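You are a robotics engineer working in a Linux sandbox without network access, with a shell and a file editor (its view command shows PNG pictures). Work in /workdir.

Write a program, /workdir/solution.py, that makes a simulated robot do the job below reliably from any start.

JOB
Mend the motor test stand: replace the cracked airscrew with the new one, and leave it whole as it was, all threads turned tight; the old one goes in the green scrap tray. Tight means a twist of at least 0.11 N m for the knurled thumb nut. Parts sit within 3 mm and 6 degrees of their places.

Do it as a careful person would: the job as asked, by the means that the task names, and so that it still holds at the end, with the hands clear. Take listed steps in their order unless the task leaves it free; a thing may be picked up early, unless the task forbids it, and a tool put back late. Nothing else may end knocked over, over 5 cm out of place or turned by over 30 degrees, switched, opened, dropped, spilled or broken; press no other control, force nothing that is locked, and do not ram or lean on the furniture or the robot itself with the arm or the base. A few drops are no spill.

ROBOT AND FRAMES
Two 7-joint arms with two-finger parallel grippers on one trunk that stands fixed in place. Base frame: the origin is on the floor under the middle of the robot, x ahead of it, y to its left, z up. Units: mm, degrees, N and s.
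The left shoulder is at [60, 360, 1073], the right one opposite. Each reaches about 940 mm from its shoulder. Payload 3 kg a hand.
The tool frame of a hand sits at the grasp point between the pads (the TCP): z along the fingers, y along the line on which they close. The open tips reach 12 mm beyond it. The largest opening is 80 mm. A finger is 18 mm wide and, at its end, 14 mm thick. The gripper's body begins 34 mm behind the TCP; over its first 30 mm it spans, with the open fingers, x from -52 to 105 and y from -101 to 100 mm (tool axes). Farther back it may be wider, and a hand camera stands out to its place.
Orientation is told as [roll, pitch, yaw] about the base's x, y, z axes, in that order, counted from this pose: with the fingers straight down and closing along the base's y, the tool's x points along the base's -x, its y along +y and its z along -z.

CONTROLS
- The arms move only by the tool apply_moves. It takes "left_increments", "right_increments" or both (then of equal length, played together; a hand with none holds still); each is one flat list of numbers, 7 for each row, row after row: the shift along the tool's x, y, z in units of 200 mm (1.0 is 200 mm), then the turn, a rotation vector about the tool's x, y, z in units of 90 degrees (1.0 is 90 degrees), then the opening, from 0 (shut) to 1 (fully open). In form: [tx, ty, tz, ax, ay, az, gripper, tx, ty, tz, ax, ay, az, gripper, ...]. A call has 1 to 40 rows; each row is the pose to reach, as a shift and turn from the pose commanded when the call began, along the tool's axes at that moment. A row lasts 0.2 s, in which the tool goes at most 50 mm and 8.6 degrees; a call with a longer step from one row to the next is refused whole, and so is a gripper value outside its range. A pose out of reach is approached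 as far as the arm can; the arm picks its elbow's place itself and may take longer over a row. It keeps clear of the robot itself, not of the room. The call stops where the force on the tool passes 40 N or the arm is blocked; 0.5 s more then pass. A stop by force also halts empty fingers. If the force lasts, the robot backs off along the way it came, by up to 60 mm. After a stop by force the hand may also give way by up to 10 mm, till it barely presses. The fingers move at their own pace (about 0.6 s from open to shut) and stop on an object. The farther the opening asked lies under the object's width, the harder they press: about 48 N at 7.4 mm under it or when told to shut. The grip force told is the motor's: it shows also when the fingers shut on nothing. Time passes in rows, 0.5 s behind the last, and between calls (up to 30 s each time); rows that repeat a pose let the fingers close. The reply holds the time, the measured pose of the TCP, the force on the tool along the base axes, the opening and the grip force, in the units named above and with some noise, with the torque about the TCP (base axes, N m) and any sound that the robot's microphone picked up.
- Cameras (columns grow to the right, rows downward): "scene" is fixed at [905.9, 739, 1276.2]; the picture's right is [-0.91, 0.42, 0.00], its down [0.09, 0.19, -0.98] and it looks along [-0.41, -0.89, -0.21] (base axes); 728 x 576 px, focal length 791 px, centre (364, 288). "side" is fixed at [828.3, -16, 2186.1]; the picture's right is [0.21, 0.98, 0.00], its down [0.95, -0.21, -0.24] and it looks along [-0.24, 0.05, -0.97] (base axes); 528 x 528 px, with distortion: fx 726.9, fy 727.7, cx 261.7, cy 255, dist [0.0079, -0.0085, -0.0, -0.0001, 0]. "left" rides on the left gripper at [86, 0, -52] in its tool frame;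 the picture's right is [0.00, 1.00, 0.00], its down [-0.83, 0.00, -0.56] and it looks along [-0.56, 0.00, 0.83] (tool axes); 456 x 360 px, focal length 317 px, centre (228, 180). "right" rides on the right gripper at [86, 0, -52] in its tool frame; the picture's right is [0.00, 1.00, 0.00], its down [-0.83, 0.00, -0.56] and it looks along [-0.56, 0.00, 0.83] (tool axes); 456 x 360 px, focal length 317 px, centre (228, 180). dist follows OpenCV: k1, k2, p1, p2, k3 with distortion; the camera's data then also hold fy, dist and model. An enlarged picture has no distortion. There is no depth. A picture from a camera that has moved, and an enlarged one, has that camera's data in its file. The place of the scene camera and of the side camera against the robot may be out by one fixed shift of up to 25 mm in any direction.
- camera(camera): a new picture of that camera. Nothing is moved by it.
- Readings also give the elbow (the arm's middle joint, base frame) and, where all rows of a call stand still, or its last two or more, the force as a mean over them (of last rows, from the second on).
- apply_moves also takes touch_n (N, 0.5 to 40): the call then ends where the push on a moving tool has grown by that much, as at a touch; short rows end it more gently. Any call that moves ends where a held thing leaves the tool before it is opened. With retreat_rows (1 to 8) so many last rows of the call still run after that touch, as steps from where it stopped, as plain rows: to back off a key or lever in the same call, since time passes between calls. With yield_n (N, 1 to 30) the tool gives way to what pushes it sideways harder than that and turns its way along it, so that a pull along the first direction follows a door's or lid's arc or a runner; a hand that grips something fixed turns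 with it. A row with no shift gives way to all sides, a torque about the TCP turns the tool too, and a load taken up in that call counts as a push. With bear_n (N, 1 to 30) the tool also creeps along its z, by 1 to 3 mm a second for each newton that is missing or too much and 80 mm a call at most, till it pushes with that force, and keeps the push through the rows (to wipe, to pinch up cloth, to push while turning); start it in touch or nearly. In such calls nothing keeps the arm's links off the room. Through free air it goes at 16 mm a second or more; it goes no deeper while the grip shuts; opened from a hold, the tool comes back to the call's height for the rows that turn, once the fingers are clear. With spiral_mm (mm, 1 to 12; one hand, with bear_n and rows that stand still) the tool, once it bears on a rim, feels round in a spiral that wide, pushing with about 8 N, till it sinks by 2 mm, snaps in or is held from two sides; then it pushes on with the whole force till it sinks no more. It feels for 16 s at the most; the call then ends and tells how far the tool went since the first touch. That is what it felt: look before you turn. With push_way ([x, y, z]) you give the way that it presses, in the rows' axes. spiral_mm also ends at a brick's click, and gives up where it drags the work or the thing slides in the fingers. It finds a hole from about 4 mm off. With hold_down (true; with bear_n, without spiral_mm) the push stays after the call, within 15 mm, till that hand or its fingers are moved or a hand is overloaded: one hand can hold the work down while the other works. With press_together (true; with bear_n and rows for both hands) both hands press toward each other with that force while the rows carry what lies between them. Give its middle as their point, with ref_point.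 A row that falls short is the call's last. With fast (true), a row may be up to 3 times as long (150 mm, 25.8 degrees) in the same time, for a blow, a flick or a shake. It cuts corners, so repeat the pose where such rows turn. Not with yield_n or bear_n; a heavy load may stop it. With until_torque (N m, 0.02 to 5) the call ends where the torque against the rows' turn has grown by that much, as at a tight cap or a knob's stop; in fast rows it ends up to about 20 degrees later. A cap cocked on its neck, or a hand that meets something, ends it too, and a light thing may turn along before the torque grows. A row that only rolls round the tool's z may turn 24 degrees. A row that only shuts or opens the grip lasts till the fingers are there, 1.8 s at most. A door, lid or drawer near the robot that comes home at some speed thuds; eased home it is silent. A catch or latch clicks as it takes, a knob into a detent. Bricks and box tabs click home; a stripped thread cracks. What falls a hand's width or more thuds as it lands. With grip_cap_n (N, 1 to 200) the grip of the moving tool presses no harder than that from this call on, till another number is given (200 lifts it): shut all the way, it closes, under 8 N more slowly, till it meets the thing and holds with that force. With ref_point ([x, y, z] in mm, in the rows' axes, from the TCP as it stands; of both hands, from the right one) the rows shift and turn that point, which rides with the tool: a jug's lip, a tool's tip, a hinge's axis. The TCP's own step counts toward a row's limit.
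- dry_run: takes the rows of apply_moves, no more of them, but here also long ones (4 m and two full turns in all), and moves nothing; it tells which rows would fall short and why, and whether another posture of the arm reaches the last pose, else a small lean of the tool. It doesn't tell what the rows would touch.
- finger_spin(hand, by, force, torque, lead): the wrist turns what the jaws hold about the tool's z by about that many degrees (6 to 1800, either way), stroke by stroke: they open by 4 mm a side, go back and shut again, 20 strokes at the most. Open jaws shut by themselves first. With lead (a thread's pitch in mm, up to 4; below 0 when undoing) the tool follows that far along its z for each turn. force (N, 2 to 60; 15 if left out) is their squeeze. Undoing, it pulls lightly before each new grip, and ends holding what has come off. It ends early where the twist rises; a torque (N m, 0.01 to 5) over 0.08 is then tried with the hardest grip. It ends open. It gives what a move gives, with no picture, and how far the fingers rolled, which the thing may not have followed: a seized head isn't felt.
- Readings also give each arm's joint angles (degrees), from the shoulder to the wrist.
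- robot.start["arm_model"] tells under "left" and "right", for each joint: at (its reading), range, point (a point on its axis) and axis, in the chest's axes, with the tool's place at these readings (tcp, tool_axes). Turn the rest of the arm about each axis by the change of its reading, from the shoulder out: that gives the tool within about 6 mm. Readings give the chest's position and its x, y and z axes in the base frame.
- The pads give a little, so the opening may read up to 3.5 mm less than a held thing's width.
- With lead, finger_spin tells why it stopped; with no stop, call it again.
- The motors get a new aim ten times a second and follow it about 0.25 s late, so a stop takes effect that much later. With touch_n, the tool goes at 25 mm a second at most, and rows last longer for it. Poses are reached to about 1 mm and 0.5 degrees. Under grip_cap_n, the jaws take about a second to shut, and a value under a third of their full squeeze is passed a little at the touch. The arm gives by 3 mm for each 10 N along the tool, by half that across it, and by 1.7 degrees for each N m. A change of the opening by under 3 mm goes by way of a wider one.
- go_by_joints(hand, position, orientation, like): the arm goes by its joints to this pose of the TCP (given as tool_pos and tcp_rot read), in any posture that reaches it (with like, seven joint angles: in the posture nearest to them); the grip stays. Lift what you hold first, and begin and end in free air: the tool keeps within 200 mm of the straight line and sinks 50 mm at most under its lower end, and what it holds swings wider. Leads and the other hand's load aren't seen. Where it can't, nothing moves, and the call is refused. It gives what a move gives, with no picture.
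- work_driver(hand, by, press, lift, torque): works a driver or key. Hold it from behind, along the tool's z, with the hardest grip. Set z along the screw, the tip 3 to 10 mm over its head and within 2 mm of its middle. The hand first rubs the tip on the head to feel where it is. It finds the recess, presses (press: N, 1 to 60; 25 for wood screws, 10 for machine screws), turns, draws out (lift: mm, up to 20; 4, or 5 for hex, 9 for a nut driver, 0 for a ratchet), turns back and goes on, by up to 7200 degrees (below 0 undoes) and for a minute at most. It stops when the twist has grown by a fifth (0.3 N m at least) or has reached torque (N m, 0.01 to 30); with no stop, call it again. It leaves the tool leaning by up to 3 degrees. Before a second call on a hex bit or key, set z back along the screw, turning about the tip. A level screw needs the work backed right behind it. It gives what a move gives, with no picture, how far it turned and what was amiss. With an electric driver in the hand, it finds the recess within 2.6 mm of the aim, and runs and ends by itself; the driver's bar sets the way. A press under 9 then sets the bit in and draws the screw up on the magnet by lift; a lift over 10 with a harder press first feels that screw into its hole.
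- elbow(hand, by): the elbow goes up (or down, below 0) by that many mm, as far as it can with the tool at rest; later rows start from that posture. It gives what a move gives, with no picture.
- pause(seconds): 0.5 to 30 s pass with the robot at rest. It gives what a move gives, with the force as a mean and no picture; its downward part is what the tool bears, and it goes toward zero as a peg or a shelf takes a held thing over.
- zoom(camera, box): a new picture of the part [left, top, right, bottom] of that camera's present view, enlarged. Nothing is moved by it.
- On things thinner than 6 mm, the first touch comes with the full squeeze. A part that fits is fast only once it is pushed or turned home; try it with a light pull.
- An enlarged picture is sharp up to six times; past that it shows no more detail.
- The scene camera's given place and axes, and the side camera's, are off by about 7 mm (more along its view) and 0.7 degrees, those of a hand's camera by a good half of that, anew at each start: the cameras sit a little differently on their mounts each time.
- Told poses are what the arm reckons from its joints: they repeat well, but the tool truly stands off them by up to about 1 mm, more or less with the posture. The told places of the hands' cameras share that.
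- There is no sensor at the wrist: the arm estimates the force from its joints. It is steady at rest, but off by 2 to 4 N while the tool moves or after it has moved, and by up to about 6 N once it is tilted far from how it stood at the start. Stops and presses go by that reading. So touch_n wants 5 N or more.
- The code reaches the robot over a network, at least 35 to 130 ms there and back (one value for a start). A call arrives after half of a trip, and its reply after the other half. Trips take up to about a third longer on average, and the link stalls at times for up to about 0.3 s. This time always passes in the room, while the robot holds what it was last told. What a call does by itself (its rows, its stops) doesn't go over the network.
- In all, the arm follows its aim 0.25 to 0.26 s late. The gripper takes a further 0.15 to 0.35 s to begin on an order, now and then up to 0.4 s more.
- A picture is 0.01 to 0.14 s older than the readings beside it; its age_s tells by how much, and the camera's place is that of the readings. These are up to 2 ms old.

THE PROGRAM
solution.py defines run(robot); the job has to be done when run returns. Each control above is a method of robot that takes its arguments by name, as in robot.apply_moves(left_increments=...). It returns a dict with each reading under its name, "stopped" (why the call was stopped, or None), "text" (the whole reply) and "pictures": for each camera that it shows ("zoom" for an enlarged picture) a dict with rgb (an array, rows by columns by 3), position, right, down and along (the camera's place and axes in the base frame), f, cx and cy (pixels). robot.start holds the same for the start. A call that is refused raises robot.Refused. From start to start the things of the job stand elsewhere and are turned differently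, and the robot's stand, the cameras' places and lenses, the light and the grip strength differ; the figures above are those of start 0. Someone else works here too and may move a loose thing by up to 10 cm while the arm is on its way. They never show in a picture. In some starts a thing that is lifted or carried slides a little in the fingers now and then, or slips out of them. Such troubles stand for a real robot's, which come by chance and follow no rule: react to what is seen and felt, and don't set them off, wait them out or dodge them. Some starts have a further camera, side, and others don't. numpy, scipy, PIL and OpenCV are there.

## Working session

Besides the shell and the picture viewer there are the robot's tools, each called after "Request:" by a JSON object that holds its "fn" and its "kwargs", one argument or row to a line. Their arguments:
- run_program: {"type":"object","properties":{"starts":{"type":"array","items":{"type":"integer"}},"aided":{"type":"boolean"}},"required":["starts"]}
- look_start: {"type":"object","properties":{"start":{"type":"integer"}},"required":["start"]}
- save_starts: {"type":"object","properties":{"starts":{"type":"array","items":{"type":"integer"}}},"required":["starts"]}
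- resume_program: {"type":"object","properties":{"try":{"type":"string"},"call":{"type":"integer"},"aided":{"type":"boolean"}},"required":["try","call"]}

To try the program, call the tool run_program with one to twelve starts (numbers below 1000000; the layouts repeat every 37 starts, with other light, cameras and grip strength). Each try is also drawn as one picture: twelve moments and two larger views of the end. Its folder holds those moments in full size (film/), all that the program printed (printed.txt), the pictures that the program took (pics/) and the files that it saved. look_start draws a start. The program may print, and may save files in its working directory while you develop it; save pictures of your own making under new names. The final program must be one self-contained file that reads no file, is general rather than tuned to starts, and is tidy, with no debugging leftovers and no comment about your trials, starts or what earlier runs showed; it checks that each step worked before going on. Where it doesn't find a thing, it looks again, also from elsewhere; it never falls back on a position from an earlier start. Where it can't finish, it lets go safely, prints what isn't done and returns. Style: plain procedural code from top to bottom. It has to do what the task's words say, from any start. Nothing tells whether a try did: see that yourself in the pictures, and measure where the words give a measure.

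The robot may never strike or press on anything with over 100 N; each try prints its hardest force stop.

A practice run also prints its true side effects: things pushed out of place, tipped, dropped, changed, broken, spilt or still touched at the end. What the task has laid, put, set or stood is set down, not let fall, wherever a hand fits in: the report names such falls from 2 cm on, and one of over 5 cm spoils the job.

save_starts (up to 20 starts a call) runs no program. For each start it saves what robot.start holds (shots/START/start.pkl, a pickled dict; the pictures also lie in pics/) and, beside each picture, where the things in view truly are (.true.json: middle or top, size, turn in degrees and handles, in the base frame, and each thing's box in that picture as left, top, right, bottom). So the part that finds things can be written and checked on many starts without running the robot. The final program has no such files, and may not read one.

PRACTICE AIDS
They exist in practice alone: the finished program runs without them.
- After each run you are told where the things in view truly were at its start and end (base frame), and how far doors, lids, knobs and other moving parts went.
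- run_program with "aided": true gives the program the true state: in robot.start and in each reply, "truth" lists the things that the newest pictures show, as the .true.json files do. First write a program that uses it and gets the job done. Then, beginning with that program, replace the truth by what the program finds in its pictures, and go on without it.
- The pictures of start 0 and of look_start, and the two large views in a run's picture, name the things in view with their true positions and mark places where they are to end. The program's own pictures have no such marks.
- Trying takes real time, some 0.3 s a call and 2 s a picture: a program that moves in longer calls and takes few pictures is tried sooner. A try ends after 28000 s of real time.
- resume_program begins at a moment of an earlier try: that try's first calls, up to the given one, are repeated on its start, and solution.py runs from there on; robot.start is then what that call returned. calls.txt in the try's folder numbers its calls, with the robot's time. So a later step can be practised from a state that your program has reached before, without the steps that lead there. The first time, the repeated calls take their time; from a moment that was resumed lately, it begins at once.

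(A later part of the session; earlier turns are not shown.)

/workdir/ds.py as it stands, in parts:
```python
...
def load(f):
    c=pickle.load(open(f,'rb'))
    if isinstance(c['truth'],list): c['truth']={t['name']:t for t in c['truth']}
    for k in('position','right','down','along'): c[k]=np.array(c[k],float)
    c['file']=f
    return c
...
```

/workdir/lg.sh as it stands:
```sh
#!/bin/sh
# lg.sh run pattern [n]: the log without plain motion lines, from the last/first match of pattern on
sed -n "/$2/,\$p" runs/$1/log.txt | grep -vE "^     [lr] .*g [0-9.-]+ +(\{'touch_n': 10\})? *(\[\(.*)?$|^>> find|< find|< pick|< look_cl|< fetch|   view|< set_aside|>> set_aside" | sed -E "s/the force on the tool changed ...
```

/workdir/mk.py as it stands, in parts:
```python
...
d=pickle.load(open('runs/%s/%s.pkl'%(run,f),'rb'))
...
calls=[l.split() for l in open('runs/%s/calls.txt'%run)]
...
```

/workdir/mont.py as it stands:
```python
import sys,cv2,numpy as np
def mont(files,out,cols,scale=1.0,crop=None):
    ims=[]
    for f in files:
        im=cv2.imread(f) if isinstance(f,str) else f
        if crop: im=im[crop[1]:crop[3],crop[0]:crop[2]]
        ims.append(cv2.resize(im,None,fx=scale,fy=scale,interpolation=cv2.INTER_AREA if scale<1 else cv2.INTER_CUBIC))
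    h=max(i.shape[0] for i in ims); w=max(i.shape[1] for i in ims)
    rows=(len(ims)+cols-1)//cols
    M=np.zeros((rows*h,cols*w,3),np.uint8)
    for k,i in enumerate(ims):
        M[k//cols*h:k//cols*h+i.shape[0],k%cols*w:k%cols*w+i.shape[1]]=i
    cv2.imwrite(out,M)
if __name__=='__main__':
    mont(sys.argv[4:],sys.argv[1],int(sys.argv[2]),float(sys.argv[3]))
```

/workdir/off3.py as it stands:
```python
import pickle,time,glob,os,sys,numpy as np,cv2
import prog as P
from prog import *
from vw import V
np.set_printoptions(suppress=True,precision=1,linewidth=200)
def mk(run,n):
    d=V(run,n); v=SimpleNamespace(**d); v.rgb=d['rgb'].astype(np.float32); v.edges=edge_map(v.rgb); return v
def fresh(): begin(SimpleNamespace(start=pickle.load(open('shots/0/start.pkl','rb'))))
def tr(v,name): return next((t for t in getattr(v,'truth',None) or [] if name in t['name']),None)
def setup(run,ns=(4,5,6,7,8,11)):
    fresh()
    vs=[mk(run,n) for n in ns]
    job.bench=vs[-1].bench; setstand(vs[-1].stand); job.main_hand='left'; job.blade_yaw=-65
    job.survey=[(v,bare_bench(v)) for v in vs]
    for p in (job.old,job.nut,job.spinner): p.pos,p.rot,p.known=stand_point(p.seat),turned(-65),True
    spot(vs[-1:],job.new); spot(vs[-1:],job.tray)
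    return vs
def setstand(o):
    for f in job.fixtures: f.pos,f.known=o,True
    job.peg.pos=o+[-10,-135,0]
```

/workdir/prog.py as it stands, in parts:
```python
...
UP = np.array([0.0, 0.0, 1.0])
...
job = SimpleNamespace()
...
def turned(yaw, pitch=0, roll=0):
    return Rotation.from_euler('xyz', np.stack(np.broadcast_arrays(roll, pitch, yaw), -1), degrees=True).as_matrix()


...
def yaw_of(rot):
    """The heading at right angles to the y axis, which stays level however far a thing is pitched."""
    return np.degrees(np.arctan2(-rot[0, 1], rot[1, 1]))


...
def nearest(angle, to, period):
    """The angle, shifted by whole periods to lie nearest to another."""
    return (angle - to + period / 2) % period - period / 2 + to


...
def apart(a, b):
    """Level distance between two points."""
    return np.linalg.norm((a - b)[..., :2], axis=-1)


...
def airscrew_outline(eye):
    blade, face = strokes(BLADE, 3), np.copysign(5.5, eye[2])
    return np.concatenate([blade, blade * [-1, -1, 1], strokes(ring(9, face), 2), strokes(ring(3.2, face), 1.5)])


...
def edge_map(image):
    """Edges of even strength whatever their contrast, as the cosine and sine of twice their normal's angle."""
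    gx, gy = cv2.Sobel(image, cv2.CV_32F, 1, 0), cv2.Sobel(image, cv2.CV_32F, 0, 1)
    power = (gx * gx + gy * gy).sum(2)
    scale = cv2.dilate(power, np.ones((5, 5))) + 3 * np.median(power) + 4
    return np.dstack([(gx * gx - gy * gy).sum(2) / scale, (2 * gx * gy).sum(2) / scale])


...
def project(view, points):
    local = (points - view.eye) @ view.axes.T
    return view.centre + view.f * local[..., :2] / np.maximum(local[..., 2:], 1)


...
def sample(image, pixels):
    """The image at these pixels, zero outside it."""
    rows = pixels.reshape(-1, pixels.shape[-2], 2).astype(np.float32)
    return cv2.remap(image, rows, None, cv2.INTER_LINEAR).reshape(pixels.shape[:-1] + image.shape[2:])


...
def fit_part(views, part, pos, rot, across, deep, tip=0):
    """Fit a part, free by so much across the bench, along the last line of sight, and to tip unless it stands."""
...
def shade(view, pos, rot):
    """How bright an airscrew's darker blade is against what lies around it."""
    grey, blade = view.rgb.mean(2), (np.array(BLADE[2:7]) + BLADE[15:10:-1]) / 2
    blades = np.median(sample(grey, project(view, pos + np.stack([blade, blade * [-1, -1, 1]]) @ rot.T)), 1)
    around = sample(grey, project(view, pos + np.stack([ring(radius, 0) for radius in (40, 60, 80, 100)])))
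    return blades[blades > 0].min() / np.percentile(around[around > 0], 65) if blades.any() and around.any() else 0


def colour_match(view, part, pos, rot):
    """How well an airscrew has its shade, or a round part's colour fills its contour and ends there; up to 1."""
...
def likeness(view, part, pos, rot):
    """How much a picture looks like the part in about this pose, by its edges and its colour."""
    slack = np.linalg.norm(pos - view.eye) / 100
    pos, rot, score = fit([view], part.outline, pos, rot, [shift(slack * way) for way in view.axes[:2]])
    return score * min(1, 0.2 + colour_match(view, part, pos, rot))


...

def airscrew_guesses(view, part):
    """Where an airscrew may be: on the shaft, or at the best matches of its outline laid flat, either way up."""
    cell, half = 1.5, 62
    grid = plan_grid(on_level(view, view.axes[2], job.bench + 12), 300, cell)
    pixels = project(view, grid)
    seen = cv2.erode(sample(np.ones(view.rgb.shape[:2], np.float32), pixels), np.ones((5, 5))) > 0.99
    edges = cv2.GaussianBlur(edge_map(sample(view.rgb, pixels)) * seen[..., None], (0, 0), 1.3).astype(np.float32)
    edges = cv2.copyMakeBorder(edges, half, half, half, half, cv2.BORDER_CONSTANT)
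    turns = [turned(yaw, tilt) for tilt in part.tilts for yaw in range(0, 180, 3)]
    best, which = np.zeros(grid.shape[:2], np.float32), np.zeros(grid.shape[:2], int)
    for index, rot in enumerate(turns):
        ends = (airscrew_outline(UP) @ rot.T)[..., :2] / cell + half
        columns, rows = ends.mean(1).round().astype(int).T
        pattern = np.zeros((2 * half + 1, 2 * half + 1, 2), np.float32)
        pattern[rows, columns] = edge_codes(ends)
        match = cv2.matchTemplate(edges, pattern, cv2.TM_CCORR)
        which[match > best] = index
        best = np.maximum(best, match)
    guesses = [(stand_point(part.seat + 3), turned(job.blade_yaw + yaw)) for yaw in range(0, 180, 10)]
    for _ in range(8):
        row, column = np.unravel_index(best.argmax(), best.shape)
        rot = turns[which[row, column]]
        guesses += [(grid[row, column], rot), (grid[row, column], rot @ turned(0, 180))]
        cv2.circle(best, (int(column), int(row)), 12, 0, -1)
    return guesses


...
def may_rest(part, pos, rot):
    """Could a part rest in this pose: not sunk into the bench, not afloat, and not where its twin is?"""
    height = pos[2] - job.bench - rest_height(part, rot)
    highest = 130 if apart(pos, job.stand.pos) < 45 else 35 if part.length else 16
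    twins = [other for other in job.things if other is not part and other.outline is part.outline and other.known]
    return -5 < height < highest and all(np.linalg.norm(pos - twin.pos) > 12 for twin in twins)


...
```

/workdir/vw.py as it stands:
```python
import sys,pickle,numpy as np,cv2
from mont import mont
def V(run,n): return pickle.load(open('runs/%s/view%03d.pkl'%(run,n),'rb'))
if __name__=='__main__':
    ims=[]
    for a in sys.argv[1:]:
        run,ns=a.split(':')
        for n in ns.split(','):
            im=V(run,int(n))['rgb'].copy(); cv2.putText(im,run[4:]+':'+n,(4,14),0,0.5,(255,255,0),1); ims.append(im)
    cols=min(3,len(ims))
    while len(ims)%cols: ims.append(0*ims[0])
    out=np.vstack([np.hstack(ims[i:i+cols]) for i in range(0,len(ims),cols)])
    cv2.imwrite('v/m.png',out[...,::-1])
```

```bash
cd /workdir; ./lg.sh 019_start57 "STATE 1 " 70 170; grep -n -A12 ">> drag_clear" runs/019_start57/log.txt | cut -c1-220 | head -30
```

```text
STATE 1 scrap_old_airscrew 401.6
>> scrap_old_airscrew
  < spot (view1,view2) cracked airscrew -> False @[ 644.1 -217.4 1004. ] R(114.7,1.00)
   truth [ 654. -165.  873.] rel [  -6.3 -169.9    4.9] 7.0 tilt 0
  < spot (view2,view1) cracked airscrew -> False @[ 644.1 -217.4 1004. ] R(114.7,1.00)
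   truth [ 654. -165.  873.] rel [  -6.3 -169.9    4.9] 7.0 tilt 0
  < spot (view2,view3) cracked airscrew -> False @[ 644.1 -217.4 1004. ] R(114.7,1.00)
   truth [ 654. -165.  873.] rel [  -6.3 -169.9    4.9] 7.0 tilt 0
  < spot (view3,view2) cracked airscrew -> False @[ 644.1 -217.4 1004. ] R(114.7,1.00)
   truth [ 654. -165.  873.] rel [  -6.3 -169.9    4.9] 7.0 tilt 0
  < spot (view3,view4) cracked airscrew -> False @[ 644.1 -217.4 1004. ] R(114.7,1.00)
   truth [ 654. -165.  873.] rel [  -6.3 -169.9    4.9] 7.0 tilt 0
  < spot (view4,view3) cracked airscrew -> True @[ 653.9 -165.5  870.5] R(6.7,1.00)
   truth [ 654. -165.  873.] rel [  -6.3 -169.9    4.9] 7.0 tilt 0
STATE 2 fit_new_airscrew 443.0
>> fit_new_airscrew
>> fetch new airscrew ([660.3   4.9 971.6],R(114.4,1.00))
>> pick left new airscrew G(y-0 p0 l0 s0 c1.76)
  < confirm view5 new airscrew -> True @[ 649.9 -129.6  891.3] R(-0.4,1.00)
  < reach_down left new airscrew G(y-0 p0 l0 s0 c1.76) -> True @[ 649.9 -129.6  891.3] R(-0.4,1.00)
     l 469.6 [649.7, -129.3, 900.8] [0.0, -0.1, -0.5] o 18.1 g 37.2 {'grip_cap_n': 40}  
  load [-0.2 -0.3  9.5] tilt 0.0 yaw -0.4
>> slide_on left G(y-66 p0 l0 s0 c0.00) 10
     l 479.8 [660.2, 5.1, 981.7] [0.0, -0.2, -66.1] o 18.1 g 37.7 {'touch_n': 6} ["stopped in row 17 (left hand): touch
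     l 484.4 [659.4, 5.8, 981.8] [0.3, -0.6, -66.1] o 18.1 g 37.1 {'bear_n': 10, 'spiral_mm': 3.5, ['the left tool went since the first touch: [-0.9, 0.7, 0.1]', 'stopped
  < slide_on -> True
>> measure_load left
  load [ 0.  -0.  10.4] tilt -0.9 yaw -66.0
  < measure_load -> None
  < is_seated left new airscrew -> True @[660.3   4.9 972. ] R(114.1,1.00)
  < fit_new_airscrew -> True
>> fetch cracked airscrew ([ 644.3 -217.3  877.6],R(-178.5,1.00))
>> drag_clear cracked airscrew
  < confirm view8 cracked airscrew -> True @[ 653.3 -166.5  873.6] R(6.2,1.00)
     r 505.2 [653.8, -164.9, 927.0] [0.3, -0.2, 96.6] o 0.0 g 31.0 {'grip_cap_n': 40}  
     r 508.8 [654.2, -166.2, 891.2] [-0.4, -0.1, 96.5] o 0.0 g 32.0 {'touch_n': 5} ["stopped in row 15 (right hand): touch
     r 514.8 [609.0, -148.2, 891.1] [0.0, 0.1, 96.9] o 0.0 g 32.0 {'bear_n': 8}  
  < drag_clear -> True @[ 653.3 -166.5  873.6] R(6.2,1.00)
  < scrap_old_airscrew -> False
STATE 3 scrap_old_airscrew 517.6
>> scrap_old_airscrew
  < spot (view9,view10) cracked airscrew -> True @[ 616.5 -153.7  870.1] R(165.9,1.00)
   truth [ 617. -155.  873.] rel [ -43.3 -159.9    4.9] -14.0 tilt 0
>> fetch cracked airscrew ([ 644.3 -217.3  877.6],R(-178.5,1.00))
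>> drag_clear cracked airscrew
  < confirm view11 cracked airscrew -> True @[ 617.  -154.5  873.6] R(165.4,1.00)
     l 550.0 [617.3, -153.6, 927.5] [0.1, 0.0, 75.8] o 0.0 g 26.6 {'grip_cap_n': 40}  
     l 553.6 [617.1, -154.3, 891.5] [-0.3, 0.3, 76.3] o 0.0 g 27.0 {'touch_n': 5} ["stopped in row 15 (left hand): touch
     l 557.0 [600.5, -138.6, 891.2] [-0.3, 0.2, 75.6] o 0.0 g 26.3 {'bear_n': 8}  
  < drag_clear -> True @[ 617.  -154.5  873.6] R(165.4,1.00)
  < scrap_old_airscrew -> False
STATE 4 scrap_old_airscrew 559.8
>> scrap_old_airscrew
  < spot (view12,view13) cracked airscrew -> False @[ 617.  -154.5  873.6] R(165.4,1.00)
   truth [ 605. -147.  873.] rel [ -55.3 -151.9    4.9] -31.0 tilt 0
  < spot (view13,view12) cracked airscrew -> True @[ 604.2 -146.2  870.3] R(148.8,1.00)
   truth [ 605. -147.  873.] rel [ -55.3 -151.9    4.9] -31.0 tilt 0
>> fetch cracked airscrew ([ 644.3 -217.3  877.6],R(-178.5,1.00))
>> drag_clear cracked airscrew
  < confirm view14 cracked airscrew -> True @[ 604.3 -146.7  873.6] R(148.7,1.00)
     l 597.8 [603.9, -146.2, 926.0] [0.0, 0.1, 58.8] o 0.0 g 29.9 {'grip_cap_n': 40}  
     l 601.5 [604.4, -146.9, 891.4] [0.0, 0.1, 58.8] o 0.0 g 29.8 {'touch_n': 5} ["stopped in row 15 (left hand): touch
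     l 607.5 [560.3, -128.4, 891.1] [-0.3, 0.1, 58.9] o 0.0 g 29.4 {'bear_n': 8}  
  < drag_clear -> True @[ 604.3 -146.7  873.6] R(148.7,1.00)
  < scrap_old_airscrew -> False
STATE 5 scrap_old_airscrew 610.3
>> scrap_old_airscrew
  < spot (view15,view16) cracked airscrew -> True @[ 558.4 -126.7  870.3] R(148.6,1.00)
   truth [ 559. -128.  873.] rel [-101.3 -132.9    4.9] -31.0 tilt 0
>> fetch cracked airscrew ([ 644.3 -217.3  877.6],R(-178.5,1.00))
66:>> drag_clear cracked airscrew
67-     l 493.4 [430.7, 430.2, 1093.0] [0.1, 0.4, -0.1] F [1.1, 1.3, -0.6] o 34.0 g 0.1   
68-     r 496.9 [653.4, -165.5, 1042.2] [0.0, 0.2, 96.6] F [1.2, 0.1, -0.1] o 35.6 g 0.2   
69-     r 502.6 [653.8, -164.9, 927.1] [0.3, -0.2, 96.6] F [0.2, -0.3, 0.8] o 35.6 g 0.1 {'touch_n': 10}  
70-   view 8 right
71-  < confirm view8 cracked airscrew -> True @[ 653.3 -166.5  873.6] R(6.2,1.00)
72-  < look_closely right cracked airscrew G(y97 p0 l0 s0 c2.70) -> True @[ 653.3 -166.5  873.6] R(6.2,1.00)
73-     r 505.2 [653.8, -164.9, 927.0] [0.3, -0.2, 96.6] F [-0.2, 0.5, 0.8] o 0.0 g 31.0 {'grip_cap_n': 40}  
74-     r 508.8 [654.2, -166.2, 891.2] [-0.4, -0.1, 96.5] F [0.9, 0.2, 1.2] o 0.0 g 32.0 {'touch_n': 5} ["stopped in row 15 (right hand): the force on the tool changed by as much as was asked; the commanded pose now lies
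75-     r 514.8 [609.0, -148.2, 891.1] [0.0, 0.1, 96.9] F [2.7, -2.1, 8.1] o 0.0 g 32.0 {'bear_n': 8}  
76-     r 516.6 [607.3, -147.5, 936.4] [0.2, 0.0, 96.5] F [-0.1, 0.9, -0.5] o 0.0 g 31.8   
77-     r 517.6 [609.1, -148.0, 940.5] [0.2, 0.0, 97.0] F [1.0, 0.8, -1.2] o 0.0 g 31.4   
78-  < drag_clear -> True @[ 653.3 -166.5  873.6] R(6.2,1.00)
--
97:>> drag_clear cracked airscrew
98-     r 537.6 [430.9, -430.2, 1092.3] [-0.1, 0.2, 0.1] F [1.4, 1.1, -0.7] o 79.9 g 0.0   
99-     l 542.0 [616.2, -153.8, 1040.4] [0.2, 0.0, 75.8] F [1.7, 1.0, 1.1] o 35.9 g 0.1   
100-     l 547.4 [617.3, -153.6, 927.6] [0.1, 0.0, 75.8] F [2.0, 0.4, 0.8] o 35.9 g 0.0 {'touch_n': 10}  
101-   view 11 left
102-  < confirm view11 cracked airscrew -> True @[ 617.  -154.5  873.6] R(165.4,1.00)
103-  < look_closely left cracked airscrew G(y76 p0 l0 s0 c1.76) -> True @[ 617.  -154.5  873.6] R(165.4,1.00)
104-     l 550.0 [617.3, -153.6, 927.5] [0.1, 0.0, 75.8] F [2.0, -0.1, 0.5] o 0.0 g 26.6 {'grip_cap_n': 40}  
105-     l 553.6 [617.1, -154.3, 891.5] [-0.3, 0.3, 76.3] F [0.7, 1.4, 1.4] o 0.0 g 27.0 {'touch_n': 5} ["stopped in row 15 (left hand): the force on the tool changed by as much as was asked; the commanded pose now lies 
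106-     l 557.0 [600.5, -138.6, 891.2] [-0.3, 0.2, 75.6] F [3.6, -3.6, 7.5] o 0.0 g 26.3 {'bear_n': 8}  
107-     l 558.8 [599.6, -136.4, 935.4] [0.3, -0.5, 76.2] F [0.0, 1.3, -1.4] o 0.0 g 26.4   
108-     l 559.8 [600.0, -139.1, 940.7] [0.1, 0.2, 75.6] F [0.6, 1.5, -0.6] o 0.0 g 27.2   
109-  < drag_clear -> True @[ 617.  -154.5  873.6] R(165.4,1.00)
--
130:>> drag_clear cracked airscrew
131-     r 585.2 [430.1, -430.1, 1091.7] [0.1, -0.4, 0.4] F [0.3, 0.8, -0.5] o 79.9 g 0.1   
```

```bash
cd /workdir; python3 mk.py 018_start49 state_1 scrap_old_airscrew; grep -c . runs/018_start70/calls.txt; python3 - <<'E'
import re
t=re.search(r'DROP 1 .* t ([\d.]+)',open('/workdir/runs/018_start70/log.txt').read())[1]
print([l for l in open('/workdir/runs/018_start70/calls.txt') if ' %s s'%t in l])
E
```

```text
resume 018_start49 call ['69'] t 326.4
164
['69 332.4 s pause\n']
```

Request:
{"fn": "resume_program", "kwargs": {
  "try": "018_start49",
  "call": 69,
  "aided": true
}}

```text
start 49: the program ran to its end; ended at 716 s after 90 calls; force stops 0; side effects: none; picture: runs/020_start49/film.png
truly, at the start (base frame, mm): new airscrew middle [600.0, 70.0, 890.0], turned 0.0 degrees; spinner middle [610.0, 205.0, 998.0], turned -90.0 degrees; cracked airscrew middle [610.0, 205.0, 971.0], turned -65.0 degrees; green scrap tray top [562.0, -16.0, 872.0], turned 93.0 degrees; stick cell middle [535.0, 410.0, 906.0], turned -90.0 degrees; stick cell middle [535.0, 442.0, 906.0], turned 0.0 degrees; stick cell middle [535.0, 474.0, 906.0], turned -90.0 degrees; scrap tray middle [562.0, -16.0, 880.0], turned 93.0 degrees; stick cell middle [535.0, 506.0, 906.0], turned 90.0 degrees; stick cell middle [535.0, 538.0, 906.0], turned 0.0 degrees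; brass wool ball middle [770.0, 210.0, 888.0], turned -90.0 degrees; speed controller board middle [790.0, 390.0, 882.0], turned -90.0 degrees; stick cell middle [535.0, 570.0, 906.0], turned -90.0 degrees; solder reel middle [850.0, 295.0, 880.0], turned -90.0 degrees
truly, at the end (base frame, mm): new airscrew middle [610.0, 205.0, 971.0], turned -65.0 degrees; spinner middle [610.0, 205.0, 998.0], turned -91.0 degrees; cracked airscrew middle [565.0, -17.0, 877.0], turned 2.0 degrees; green scrap tray top [562.0, -16.0, 872.0], turned 93.0 degrees; stick cell middle [535.0, 442.0, 906.0], turned 0.0 degrees; stick cell middle [535.0, 410.0, 906.0], turned -90.0 degrees; stick cell middle [535.0, 474.0, 906.0], turned -90.0 degrees; stick cell middle [535.0, 506.0, 906.0], turned 90.0 degrees; stick cell middle [535.0, 538.0, 906.0], turned 0.0 degrees; stick cell middle [535.0, 570.0, 906.0], turned -90.0 degrees; field pack plug middle [535.0, 606.0, 900.0], turned -90.0 degrees; balance plug middle [535.0, 640.0, 897.0], turned -90.0 degrees; field pack lead middle [568.0, 636.0, 903.0]; balance lead middle [536.0, 688.0, 894.0]; nut driver middle [755.0, 520.0, 877.0], turned 180.0 degrees; field pack middle [665.0, 705.0, 882.0], turned 180.0 degrees
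truly, parts that move: temperature dial turns from 0 (shut) to 240 (open) degrees: 0 at the start, 0 to 0 on the way, 0 at the end; fume fan switch turns from -12 (shut) to 12 (open) degrees: -12 at the start, -12 to -12 on the way, -12 at the end; fan rotor turns from 0 (shut) to 360 (open) degrees: 0 at the start, 0 to 0 on the way, 0 at the end; top steel drawer cabinet drawer slides from 0 (shut) to 315 (open) mm: 0 at the start, 0 to 0 on the way, 0 at the end
The stand is mended.
t 715.7 real 871 views 21
```

```bash
cd /workdir; grep -E "^>> (drag|pick|fit_|scrap|set_down)|truth" runs/020_start49/log.txt | cut -c1-140; python3 mk.py 018_start70 state_1 scrap_old_airscrew
```

```text
>> scrap_old_airscrew
   truth [569.  52. 874.] rel [ -41.1 -153.2    5.8] -7.0 tilt 5
   truth [569.  52. 874.] rel [ -41.1 -153.2    5.8] -7.0 tilt 5
   truth [569.  52. 874.] rel [ -41.1 -153.2    5.8] -7.0 tilt 5
   truth [569.  52. 874.] rel [ -41.1 -153.2    5.8] -7.0 tilt 5
   truth [569.  52. 874.] rel [ -41.1 -153.2    5.8] -7.0 tilt 5
>> fit_new_airscrew
>> pick left new airscrew G(y0 p0 l0 s0 c2.23)
>> drag_clear cracked airscrew
>> scrap_old_airscrew
>> drag_clear cracked airscrew
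>> scrap_old_airscrew
   truth [549.  61. 874.] rel [ -61.1 -144.2    5.8] -7.0 tilt 5
   truth [549.  61. 874.] rel [ -61.1 -144.2    5.8] -7.0 tilt 5
>> pick left cracked airscrew G(y-7 p0 l0 s0 c1.29)
>> scrap_old_airscrew
>> pick left cracked airscrew G(y-7 p5 l5 s0 c1.63)
>> set_down left [560.7 -18.  877.7] R(3.6,1.00) G(y4 p5 l5 s0 c7.56)
>> fit_new_airscrew
>> fit_nut
>> pick left thumb nut G(y-110 p0 l0 s0 c1.35)
>> fit_spinner
>> pick left spinner G(y-110 p0 l0 s0 c0.09)
resume 018_start70 call ['69'] t 332.4
```

Request:
{"fn": "resume_program", "kwargs": {
  "try": "018_start70",
  "call": 69,
  "aided": true
}}

```text
start 70: the program ran to its end; ended at 508 s after 56 calls; force stops 0; side effects: test cracked was dropped, not set down; picture: runs/021_start70/film.png
truly, at the start (base frame, mm): new airscrew middle [650.0, -30.0, 890.0], turned 0.0 degrees; spinner middle [660.0, 105.0, 998.0], turned -90.0 degrees; cracked airscrew middle [660.0, 105.0, 971.0], turned -65.0 degrees; green scrap tray top [699.0, -131.0, 872.0], turned -97.0 degrees; stick cell middle [585.0, 310.0, 906.0], turned -90.0 degrees; stick cell middle [585.0, 342.0, 906.0], turned 0.0 degrees; stick cell middle [585.0, 374.0, 906.0], turned -90.0 degrees; stick cell middle [585.0, 406.0, 906.0], turned 90.0 degrees; stick cell middle [585.0, 438.0, 906.0], turned 0.0 degrees; stick cell middle [585.0, 470.0, 906.0], turned -90.0 degrees; field pack plug middle [585.0, 506.0, 900.0], turned -90.0 degrees; field pack lead middle [618.0, 536.0, 903.0]; scrap tray middle [699.0, -131.0, 880.0], turned -97.0 degrees; speed controller board middle [840.0, 290.0, 882.0], turned -90.0 degrees; brass wool ball middle [820.0, 110.0, 888.0], turned -90.0 degrees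; nut driver middle [805.0, 420.0, 877.0], turned 180.0 degrees
truly, at the end (base frame, mm): new airscrew middle [576.0, 184.0, 873.0], turned -95.0 degrees; knurled thumb nut middle [740.0, 185.0, 875.0], turned -161.0 degrees; spinner middle [732.0, 219.0, 886.0], turned -91.0 degrees; cracked airscrew middle [675.0, 16.0, 875.0], turned -45.0 degrees; green scrap tray top [691.0, -159.0, 872.0], turned -88.0 degrees; stick cell middle [585.0, 438.0, 906.0], turned 0.0 degrees; stick cell middle [585.0, 406.0, 906.0], turned 90.0 degrees; stick cell middle [585.0, 470.0, 906.0], turned -90.0 degrees; stick cell middle [585.0, 374.0, 906.0], turned -90.0 degrees; stick cell middle [585.0, 342.0, 906.0], turned 0.0 degrees; stick cell middle [585.0, 310.0, 906.0], turned -90.0 degrees; field pack lead middle [618.0, 536.0, 903.0]; balance lead middle [586.0, 588.0, 894.0]; field pack middle [715.0, 605.0, 882.0], turned 180.0 degrees; nut driver middle [805.0, 420.0, 877.0], turned 180.0 degrees; scrap tray middle [691.0, -159.0, 880.0], turned -88.0 degrees
truly, parts that move: temperature dial turns from 0 (shut) to 240 (open) degrees: 0 at the start, 0 to 0 on the way, 0 at the end; soldering station switch turns from -12 (shut) to 12 (open) degrees: -12 at the start, -12 to -12 on the way, -12 at the end; fume fan switch turns from -12 (shut) to 12 (open) degrees: -12 at the start, -12 to -12 on the way, -12 at the end; fan rotor turns from 0 (shut) to 360 (open) degrees: 0 at the start, 0 to 0 on the way, 0 at the end
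Stopped: the new airscrew lies upside down. Not done: lay the cracked airscrew in the scrap tray; fit the new airscrew; screw the thumb nut tight; push the spinner on.
t 508.4 real 261 views 14
```

```bash
cd /workdir; ./lg.sh 021_start70 "STATE 1 " 60 150 | grep -v "^     [lr]"
```

```text
STATE 1 scrap_old_airscrew 332.4
>> scrap_old_airscrew
  < spot (view1,view2) cracked airscrew -> False @[ 675.7  -39.2 1004.2] R(114.6,1.00)
   truth [675.  16. 875.] rel [ 15.1 -88.7   7. ] -45.0 tilt 5
  < spot (view2,view1) cracked airscrew -> False @[ 675.7  -39.2 1004.2] R(114.6,1.00)
   truth [675.  16. 875.] rel [ 15.1 -88.7   7. ] -45.0 tilt 5
  < spot (view2,view3) cracked airscrew -> False @[ 675.7  -39.2 1004.2] R(114.6,1.00)
   truth [675.  16. 875.] rel [ 15.1 -88.7   7. ] -45.0 tilt 5
  < spot (view3,view2) cracked airscrew -> True @[ 694.8 -156.9  894. ] R(176.1,1.00)
   truth [675.  16. 875.] rel [ 15.1 -88.7   7. ] -45.0 tilt 5
STATE 2 fit_new_airscrew 353.6
>> fit_new_airscrew
>> fetch new airscrew ([659.9 104.7 971.5],R(114.6,1.00))
>> pick left new airscrew G(y0 p0 l0 s0 c1.44)
  < confirm view4 new airscrew -> False @[647.9 -30.4 891.5] R(-0.0,1.00)
  < fit_new_airscrew -> False
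STATE 3 fit_new_airscrew 373.9
>> fit_new_airscrew
  < spot (view5,view6) new airscrew -> False @[647.9 -30.4 891.5] R(-0.0,1.00)
   truth [622. -67. 873.] rel [ -37.9 -171.7    5. ] -9.0 tilt 180
  < spot (view6,view5) new airscrew -> True @[622.2 -67.6 873.5] R(170.7,-1.00)
   truth [622. -67. 873.] rel [ -37.9 -171.7    5. ] -9.0 tilt 180
>> fetch new airscrew ([659.9 104.7 971.5],R(114.6,1.00))
>> drag_clear new airscrew
  < confirm view7 new airscrew -> True @[621.3 -67.5 873.5] R(170.9,-1.00)
  < drag_clear -> True @[621.3 -67.5 873.5] R(170.9,-1.00)
  < fit_new_airscrew -> False
STATE 4 fit_new_airscrew 411.4
>> fit_new_airscrew
  < spot (view8,view9) new airscrew -> True @[621.  -53.5 873.5] R(157.9,-1.00)
>> fetch new airscrew ([659.9 104.7 971.5],R(114.6,1.00))
>> drag_clear new airscrew
  < confirm view10 new airscrew -> True @[621.2 -52.9 873.5] R(157.9,-1.00)
  < drag_clear -> True @[621.2 -52.9 873.5] R(157.9,-1.00)
  < fit_new_airscrew -> False
STATE 5 fit_new_airscrew 456.5
>> fit_new_airscrew
  < spot (view11,view12) new airscrew -> False @[621.2 -52.9 873.5] R(157.9,-1.00)
  < spot (view12,view11) new airscrew -> True @[606.7 -43.1 873.5] R(140.9,-1.00)
>> fetch new airscrew ([659.9 104.7 971.5],R(114.6,1.00))
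>> pick left new airscrew G(y-39 p0 l0 s0 c0.95)
  < confirm view13 new airscrew -> True @[606.  -42.9 873.5] R(141.1,-1.00)
  < reach_down left new airscrew G(y-39 p0 l0 s0 c0.95) -> True @[606.  -42.9 873.5] R(141.1,-1.00)
  load [ 0.3 -0.6 11.5] tilt -180.0 yaw 141.1
>> set_down left [579.9 184.7 873.5] R(90.0,-1.00) G(y-90 p0 l0 s0 c0.76)
  < confirm view14 new airscrew -> True @[576.6 184.1 873.5] R(85.0,-1.00)
  < set_down -> True
END [659.9 104.7 868. ] 114.59677773595848 {'left': array([ 91.7,  -1.9, -52.8]), 'right': array([ 87.6,   0.2, -53.3])}
```

```bash
cd /workdir; cat t_spot.py; python3 vw.py 021_start70:1,2,3; cat > t1.py <<'E'
from off3 import *
vs=setup('018_start70')
vs=[mk('021_start70',n) for n in (1,2,3)]
t=tr(vs[0],'cracked'); part=job.old; part.known=False
for a,b in ((0,1),(1,0),(1,2),(2,1)):
    views=[vs[a],vs[b]]; view=views[-1]
    fits=[fit_part([view],part,p,r,6,14) for p,r in part.guesses(view,part)]
    fits.sort(key=lambda r:-r[2]*colour_match(view,part,*r[:2]))
    print(a,b)
    for pos,rot,s0 in fits[:8]:
        pos,rot,s=fit_part(views,part,pos,rot,3,20,tip=14)
        print('  ',pos,round(yaw_of(rot)),round(rot[2,2],2),'%.2f %.2f'%(s0,s),['%.2f/%.2f'%(likeness(v,part,pos,rot),shade(v,pos,rot)) for v in views],may_rest(part,pos,rot))
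E
python3 t1.py
```

```text
from off3 import *
import re
which=sys.argv[1:] 
for s in (2,3,4,5,6,9,12,16,20,23,27,35):
    run='013_start%d'%s; setup(run)
    for line in open('runs/%s/printed.txt'%run):
        m=re.search(r'^(.{7}) row .* v (\d+) (\d+)',line)
        if not m or 'None' in line: continue
        part={'spinner':job.spinner,'thumb n':job.nut,'cracked':job.old,'new air':job.new}[m[1]]
        if which and m[1][0] not in which: continue
        n0,n1=int(m[2]),int(m[3]); vs=[mk(run,n) for n in range(n0,n1+1)]
        T=next((tr(v,part.name) for v in vs if tr(v,part.name)),None)
        if not T or T['centre'][2]<500: continue
        job.old.known=False; job.new.known=part is job.old
        part.known=False; t=time.time(); used=0
        sc=[]
        f0=P.note_pose
        for k in range(2,len(vs)+1):
            if spot(vs[k-2:k],part) or spot(vs[k-2:k][::-1],part): used=k; break
        c=np.array(T['centre'],float)
        if not used: print(s,m[1],n0,'NOT FOUND',c-job.stand.pos,T['tilt']); continue
        mid=part.pos+(6.5*part.rot[:,2] if part is job.spinner else 0)
        best=np.mean([likeness(v,part,part.pos,part.rot) for v in vs[used-2:used]])
        print(s,m[1],n0,'k',used,(c-job.stand.pos).round(),'err',mid-c,'tilt %.0f/%d'%(tilt_of(part.rot,yaw_of(part.rot)),T['tilt']),'yaw %.0f/%d'%(yaw_of(part.rot),T['yaw']),'s %.2f'%best,'%.0fs'%(time.time()-t))
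        keep=part.pos,part.rot; o=[]
        for v in vs[-2:]:
            part.pos,part.rot=keep; ok=confirm(v,part); mid=part.pos+(6.5*part.rot[:,2] if part is job.spinner else 0)
            o+=['|',mid-c,'%.0f %.0f %.2f'%(tilt_of(part.rot,yaw_of(part.rot)),yaw_of(part.rot),likeness(v,part,part.pos,part.rot))] if ok else ['| no']
        print('          ',*o)
0 1
   [ 710.9 -191.9  865. ] 169 -1.0 0.38 0.28 ['0.18/0.53', '0.36/0.74'] False
   [ 690.4 -163.   886.5] 171 -1.0 0.40 0.27 ['0.12/0.30', '0.39/0.75'] True
   [ 711.9 -165.1  884.8] -179 0.99 0.29 0.22 ['0.14/0.15', '0.29/0.61'] True
   [ 680.9 -185.4  865.5] 164 0.99 0.31 0.21 ['0.10/0.51', '0.30/0.72'] False
   [597.8  55.1 849.5] 132 0.98 0.26 0.20 ['0.13/0.86', '0.26/0.70'] False
   [599.2  57.3 857.1] 133 -0.94 0.25 0.21 ['0.15/0.88', '0.23/0.72'] False
   [582.2  71.5 850.1] 137 1.0 0.22 0.20 ['0.14/0.87', '0.24/0.66'] False
   [585.6  69.6 855.3] 129 -0.91 0.23 0.20 ['0.15/0.84', '0.21/0.72'] False
1 0
   [750.4 -46.2 882.6] 146 0.98 0.31 0.20 ['0.13/0.65', '0.27/0.54'] True
   [ 874.  -141.7  844.1] 120 -0.99 0.29 0.13 ['-0.06/0.60', '0.31/0.59'] False
   [808.2 -57.3 840.9] 137 -1.0 0.30 0.20 ['0.09/0.59', '0.31/0.71'] False
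   [825.9 -84.6 852.9] 152 0.94 0.26 0.13 ['0.02/0.75', '0.25/0.65'] False
   [ 813.1 -120.2  892.5] 125 1.0 0.29 0.14 ['0.01/0.52', '0.28/0.70'] True
   [853.9 -98.3 842.9] 141 -0.99 0.28 0.14 ['0.03/0.82', '0.28/0.70'] False
   [821.3 -91.2 870.7] 138 0.98 0.27 0.13 ['0.02/0.68', '0.22/0.79'] True
   [ 874.  -141.7  844. ] 120 -0.99 0.29 0.13 ['-0.06/0.60', '0.31/0.59'] False
1 2
   [588.5  75.1 865. ] 134 -0.95 0.26 0.24 ['0.24/0.72', '0.23/0.73'] False
   [579.9  69.6 839.9] 143 0.95 0.27 0.24 ['0.24/0.66', '0.25/0.70'] False
   [604.6  81.1 877.6] 143 1.0 0.28 0.25 ['0.22/0.26', '0.25/0.24'] True
   [535.7 255.5 848.2] 131 -0.95 0.26 0.16 ['0.00/0.00', '0.14/0.79'] False
   [605.4  81.1 877.5] 136 -0.99 0.23 0.23 ['0.22/0.26', '0.23/0.27'] True
   [563.1  90.8 850.3] 133 0.93 0.20 0.19 ['0.20/0.69', '0.18/0.73'] False
   [648.1 125.5 961.6] 111 0.97 0.14 0.14 ['0.17/0.52', '0.11/0.40'] True
   [648.1 125.5 961.6] 111 0.97 0.14 0.14 ['0.17/0.52', '0.11/0.40'] True
2 1
   [ 704.3 -168.   883.7] 169 -1.0 0.38 0.35 ['0.31/0.54', '0.38/0.73'] True
   [ 688.6 -165.3  884.4] 169 -1.0 0.40 0.34 ['0.29/0.55', '0.38/0.74'] True
   [ 701.1 -157.5  894.2] 176 1.0 0.29 0.35 ['0.37/0.41', '0.33/0.69'] True
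   [ 686.4 -160.9  885.3] -178 0.99 0.31 0.32 ['0.36/0.43', '0.29/0.71'] True
   [600.9  63.3 869.8] 132 1.0 0.26 0.24 ['0.24/0.72', '0.24/0.70'] True
   [603.3  63.1 872. ] 131 -0.97 0.25 0.24 ['0.25/0.72', '0.22/0.72'] True
   [583.2  69.7 841.6] 140 0.95 0.22 0.23 ['0.24/0.72', '0.23/0.66'] False
   [584.   65.7 853.4] 123 -0.95 0.23 0.22 ['0.24/0.68', '0.19/0.71'] False
```

View /workdir/v/m.png

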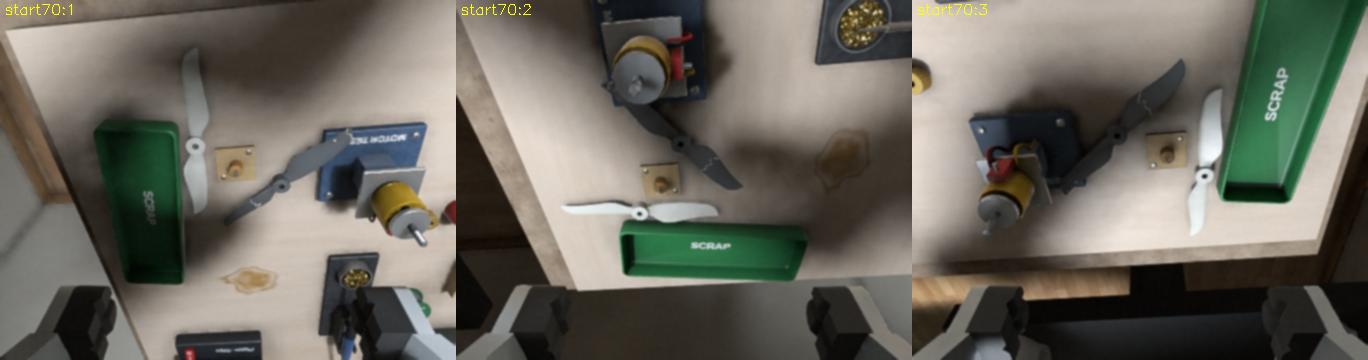

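```bash
cd /workdir; cat > t1.py <<'E'
from off3 import *
vs=setup('018_start70')
vs=[mk('021_start70',n) for n in (1,2,3)]
part=job.old; part.known=False
for view in vs:
    print('view',view.eye,job.bench)
    for p,r in part.guesses(view,part)[18::2]:
        pos,rot,s=fit_part([view],part,p,r,6,14)
        print('  ',p,round(yaw_of(r)),round(r[2,2]),'->',pos,round(yaw_of(rot)),'%.2f'%s,'%.2f'%shade(view,pos,rot))
    for p,r in ((np.array([675,16,875.]),turned(-45)),(np.array([622,-67,873.]),turned(-9,180))):
        pos,rot,s=fit_part([view],part,p,r,6,14)
        print('  T',p,round(yaw_of(r)),round(r[2,2]),'->',pos,round(yaw_of(rot)),'%.2f'%s,'%.2f'%shade(view,pos,rot))
E
python3 t1.py
```

```text
view [ 479.2  -23.5 1151. ] 868.0264833192437
   [ 819.3 -119.1  880. ] 132 1 -> [ 821.2 -123.9  884.6] 122 0.29 0.72
   [ 837.3 -120.6  880. ] 135 1 -> [ 817.7 -122.3  887.2] 122 0.29 0.72
   [816.3 -95.1 880. ] 138 1 -> [837.1 -99.9 858.1] 137 0.27 0.66
   [787.8 -66.6 880. ] 138 1 -> [817.3 -70.  856.8] 144 0.28 0.69
   [802.8 -81.6 880. ] 138 1 -> [824.3 -90.2 857.5] 143 0.26 0.55
   [763.8 -48.6 880. ] 138 -1 -> [791.8 -54.1 855.6] 138 0.30 0.67
   [ 855.3 -135.6  880. ] 132 1 -> [ 834.  -123.6  891.9] 128 0.22 0.87
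   [ 834.3 -138.6  880. ] 135 1 -> [ 831.3 -131.6  876.1] 125 0.29 0.65
  T [675.  16. 875.] -45 1 -> [684.3  17.4 863.7] -48 0.45 0.51
  T [622. -67. 873.] -9 -1 -> [621.  -67.3 875.9] -9 0.67 1.10
view [ 691.9  157.5 1150. ] 868.0264833192437
   [576.9  65.  880. ] 129 -1 -> [579.3  63.1 868.6] 122 0.21 0.87
   [603.9  65.  880. ] 132 1 -> [601.7  60.3 862.9] 125 0.26 0.73
   [590.4  78.5 880. ] 123 -1 -> [583.8  72.6 857.5] 122 0.23 0.71
   [ 684.9 -176.5  880. ] 168 -1 -> [ 692.  -153.9  894.3] 165 0.40 0.75
   [ 702.9 -179.5  880. ] 168 -1 -> [ 711.1 -179.3  875.4] 165 0.38 0.70
   [593.4  50.  880. ] 126 1 -> [591.4  49.  865.4] 124 0.19 0.84
   [573.9  86.  880. ] 129 1 -> [573.6  73.8 862.2] 123 0.21 0.80
   [ 653.4 -188.5  880. ] 177 -1 -> [ 653.1 -174.2  886.5] -177 0.27 0.83
  T [675.  16. 875.] -45 1 -> [674.   10.8 866.9] -43 0.49 0.29
  T [622. -67. 873.] -9 -1 -> [621.7 -66.2 876.8] -9 0.71 1.01
view [ 806.4  -17.1 1150.5] 868.0264833192437
   [588.1 227.7 880. ] 138 -1 -> [565.9 244.8 866.4] 132 0.21 1.10
   [568.6 224.7 880. ] 123 -1 -> [562.2 227.5 874.1] 121 0.26 0.80
   [607.6  61.2 880. ] 132 1 -> [587.2  70.2 852.2] 131 0.27 0.71
   [595.6 211.2 880. ] 147 1 -> [585.6 219.6 873.6] 143 0.20 0.88
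   [598.6  80.7 880. ] 138 1 -> [610.9  78.2 886.9] 142 0.28 0.24
   [612.1 202.2 880. ] 150 1 -> [627.9 183.2 898.5] 153 0.13 0.92
   [651.1 194.7 880. ] 147 -1 -> [635.7 205.8 858.8] 150 0.14 1.01
   [580.6  85.2 880. ] 132 -1 -> [569.3  84.3 866.4] 136 0.23 0.93
  T [675.  16. 875.] -45 1 -> [675.9  16.  878.4] -44 0.47 0.23
  T [622. -67. 873.] -9 -1 -> [621.3 -66.7 874.5] -9 0.63 1.07
```

```bash
cd /workdir; cat > t2.py <<'E'
from off3 import *
import random,inspect
fresh(); job.blade_yaw=-65
cases=[]
for f in sorted(glob.glob('runs/01[3489]_*/view*.pkl')+glob.glob('runs/02*/view*.pkl')):
    d=pickle.load(open(f,'rb')); v=SimpleNamespace(**d)
    if v.bench is None or v.eye[2]<1120 or getattr(v,'stand',None) is None: continue
    for name in ('cracked','new air'):
        t=tr(v,name)
        if not t or not 860<t['centre'][2]<884: continue
        c=np.array(t['centre'],float); px=project(v,c+np.outer([-80,80],turned(t['yaw'])[:,0]))
        if ((px>0)&(px<[456,330])).all(): cases.append((f,name,c,t['yaw']))
seen={}
for c in cases: seen.setdefault((c[0].split('/')[1],c[1],tuple((c[2]//20))),[]).append(c)
cases=[c for l in seen.values() for c in l[:2]]
pickle.dump(cases,open('ascases.pkl','wb')); print(len(cases))
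E
python3 t2.py; cat > t3.py <<'E'
from off3 import *
import inspect
fresh(); job.blade_yaw=-65
src=inspect.getsource(P.airscrew_guesses)
old="    edges = cv2.GaussianBlur(edge_map(sample(view.rgb, pixels)) * seen[..., None], (0, 0), 1.3).astype(np.float32)\n"
assert old in src
V_={'base':old,
 'dog':"    edges = (edge_map(sample(view.rgb, pixels)) * seen[..., None]).astype(np.float32)\n    edges = cv2.GaussianBlur(edges, (0, 0), 1.3) - cv2.GaussianBlur(edges, (0, 0), 4)\n"}
F={}
for k,v in V_.items():
    ns=dict(vars(P)); exec(src.replace(old,v),ns); F[k]=ns['airscrew_guesses']
cases=pickle.load(open('ascases.pkl','rb'))[int(sys.argv[1])::2]
R={k:[] for k in F}
for f,name,c,yaw in cases:
    d=pickle.load(open(f,'rb')); v=SimpleNamespace(**d); v.rgb=d['rgb'].astype(np.float32)
    job.bench=v.bench; job.stand.pos=v.stand
    for k in F:
        g=F[k](v,job.old)[18::2]
        R[k].append(next((i for i,(p,r) in enumerate(g) if apart(p,c)<14 and abs(nearest(yaw_of(r)-yaw,0,180))<10),9))
for k in R: print(k.ljust(5),''.join(map(str,R[k])))
E
(python3 t3.py 0 > o0.txt & python3 t3.py 1 > o1.txt; wait); cat o0.txt o1.txt
```

```text
64
base  05009700092010001003906999631399
dog   01002000020010001000920999961030
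base  59936999369994327999709690199999
dog   19910519029190146999002090039299
```

```bash
cd /workdir; cat > t4.py <<'E'
from off3 import *
cases=pickle.load(open('ascases.pkl','rb'))
r=['01002000020010001000920999961030','19910519029190146999002090039299']
ims=[]
for j in (0,1):
  for (f,name,c,yaw),k in zip(cases[j::2],r[j]):
    if k=='9':
        d=pickle.load(open(f,'rb')); v=SimpleNamespace(**d); x,y=project(v,c).astype(int)
        im=cv2.copyMakeBorder(d['rgb'],110,110,110,110,0)[y:y+220,x:x+220].copy()
        cv2.putText(im,f[5:].replace('start','').replace('/view',':')[:-4]+name[0],(2,12),0,0.45,(255,255,0),1); cv2.circle(im,(110,110),3,(255,0,0),1); ims.append(im)
while len(ims)%6: ims.append(0*ims[0])
cv2.imwrite('v/m.png',np.vstack([np.hstack(ims[i:i+6]) for i in range(0,len(ims),6)])[...,::-1])
E
python3 t4.py
```

```text
(no output)
```

View /workdir/v/m.png

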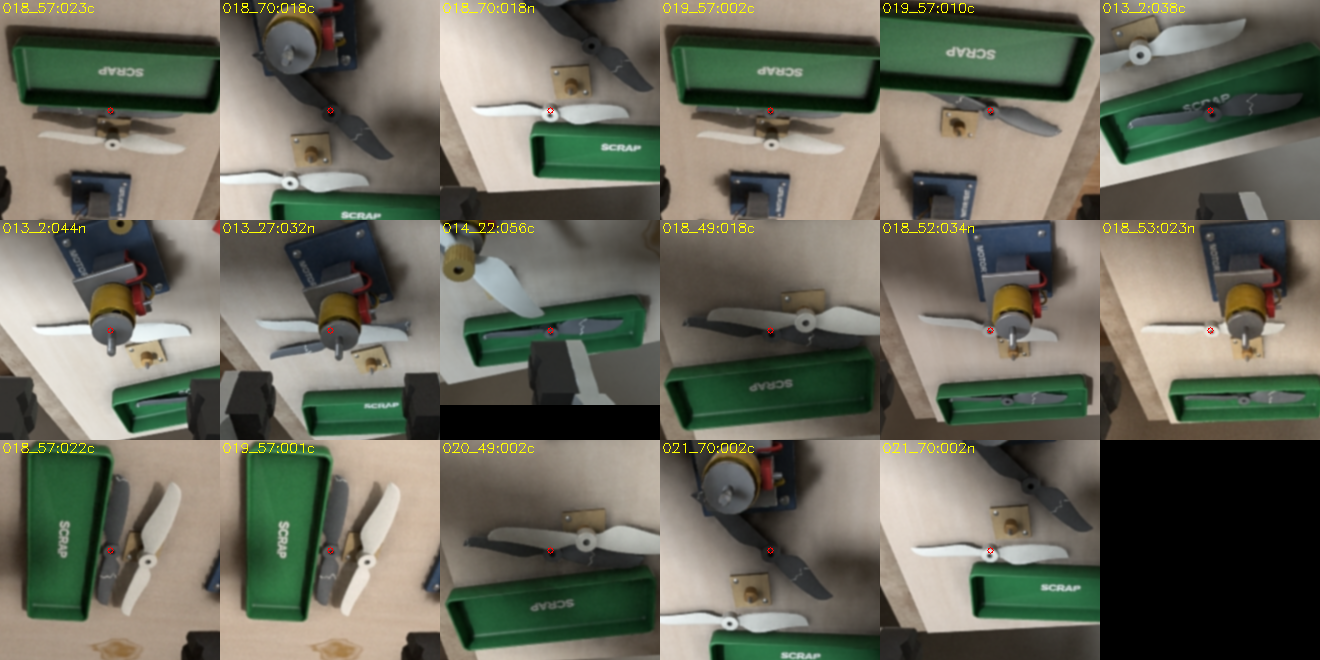

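```bash
cd /workdir; cat > t3.py <<'E'
from off3 import *
import inspect
fresh(); job.blade_yaw=-65
src=inspect.getsource(P.airscrew_guesses).replace('range(8)','range(15)')
old="    edges = cv2.GaussianBlur(edge_map(sample(view.rgb, pixels)) * seen[..., None], (0, 0), 1.3).astype(np.float32)\n"
o2="        ends = (airscrew_outline(UP) @ rot.T)[..., :2] / cell + half\n"
dog=lambda a,b:"    edges = (edge_map(sample(view.rgb, pixels)) * seen[..., None]).astype(np.float32)\n    edges = cv2.GaussianBlur(edges, (0, 0), %s) - cv2.GaussianBlur(edges, (0, 0), %s)\n"%(a,b)
par="        lines = airscrew_outline(UP @ rot) @ rot.T\n        ends = (lines - lines[..., 2:] * view.axes[2] / view.axes[2, 2])[..., :2] / cell + half\n"
src=src.replace('1.5, 62','1.5, 66')
V_={'par':src.replace(old,dog(1.3,4)).replace(o2,par),'par1':src.replace(old,dog(1,3)).replace(o2,par),
 'par2':src.replace(old,dog(1,2)).replace(o2,par)}
F={}
for k,v in V_.items():
    ns=dict(vars(P)); exec(v,ns); F[k]=ns['airscrew_guesses']
cases=pickle.load(open('ascases.pkl','rb'))[int(sys.argv[1])::2]
R={k:[] for k in F}
for f,name,c,yaw in cases:
    d=pickle.load(open(f,'rb')); v=SimpleNamespace(**d); v.rgb=d['rgb'].astype(np.float32)
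    job.bench=v.bench; job.stand.pos=v.stand
    for k in F:
        g=F[k](v,job.old)[18::2]
        R[k].append(next(('%x'%i for i,(p,r) in enumerate(g) if apart(p,c)<14 and abs(nearest(yaw_of(r)-yaw,0,180))<10),'-'))
for k in R: print(k.ljust(5),''.join(map(str,R[k])))
E
(python3 t3.py 0 > o0.txt & python3 t3.py 1 > o1.txt; wait); cat o0.txt o1.txt
```

```text
par   01000100000010001000-1070-001010
par1  0100100000001001000--1030-001010
par2  0100100000001001000--00108001010
par   10000-3014007001001300103000b-40
par1  10000-30120030010003001030002-10
par2  00000-40120010010113001010001-10
```

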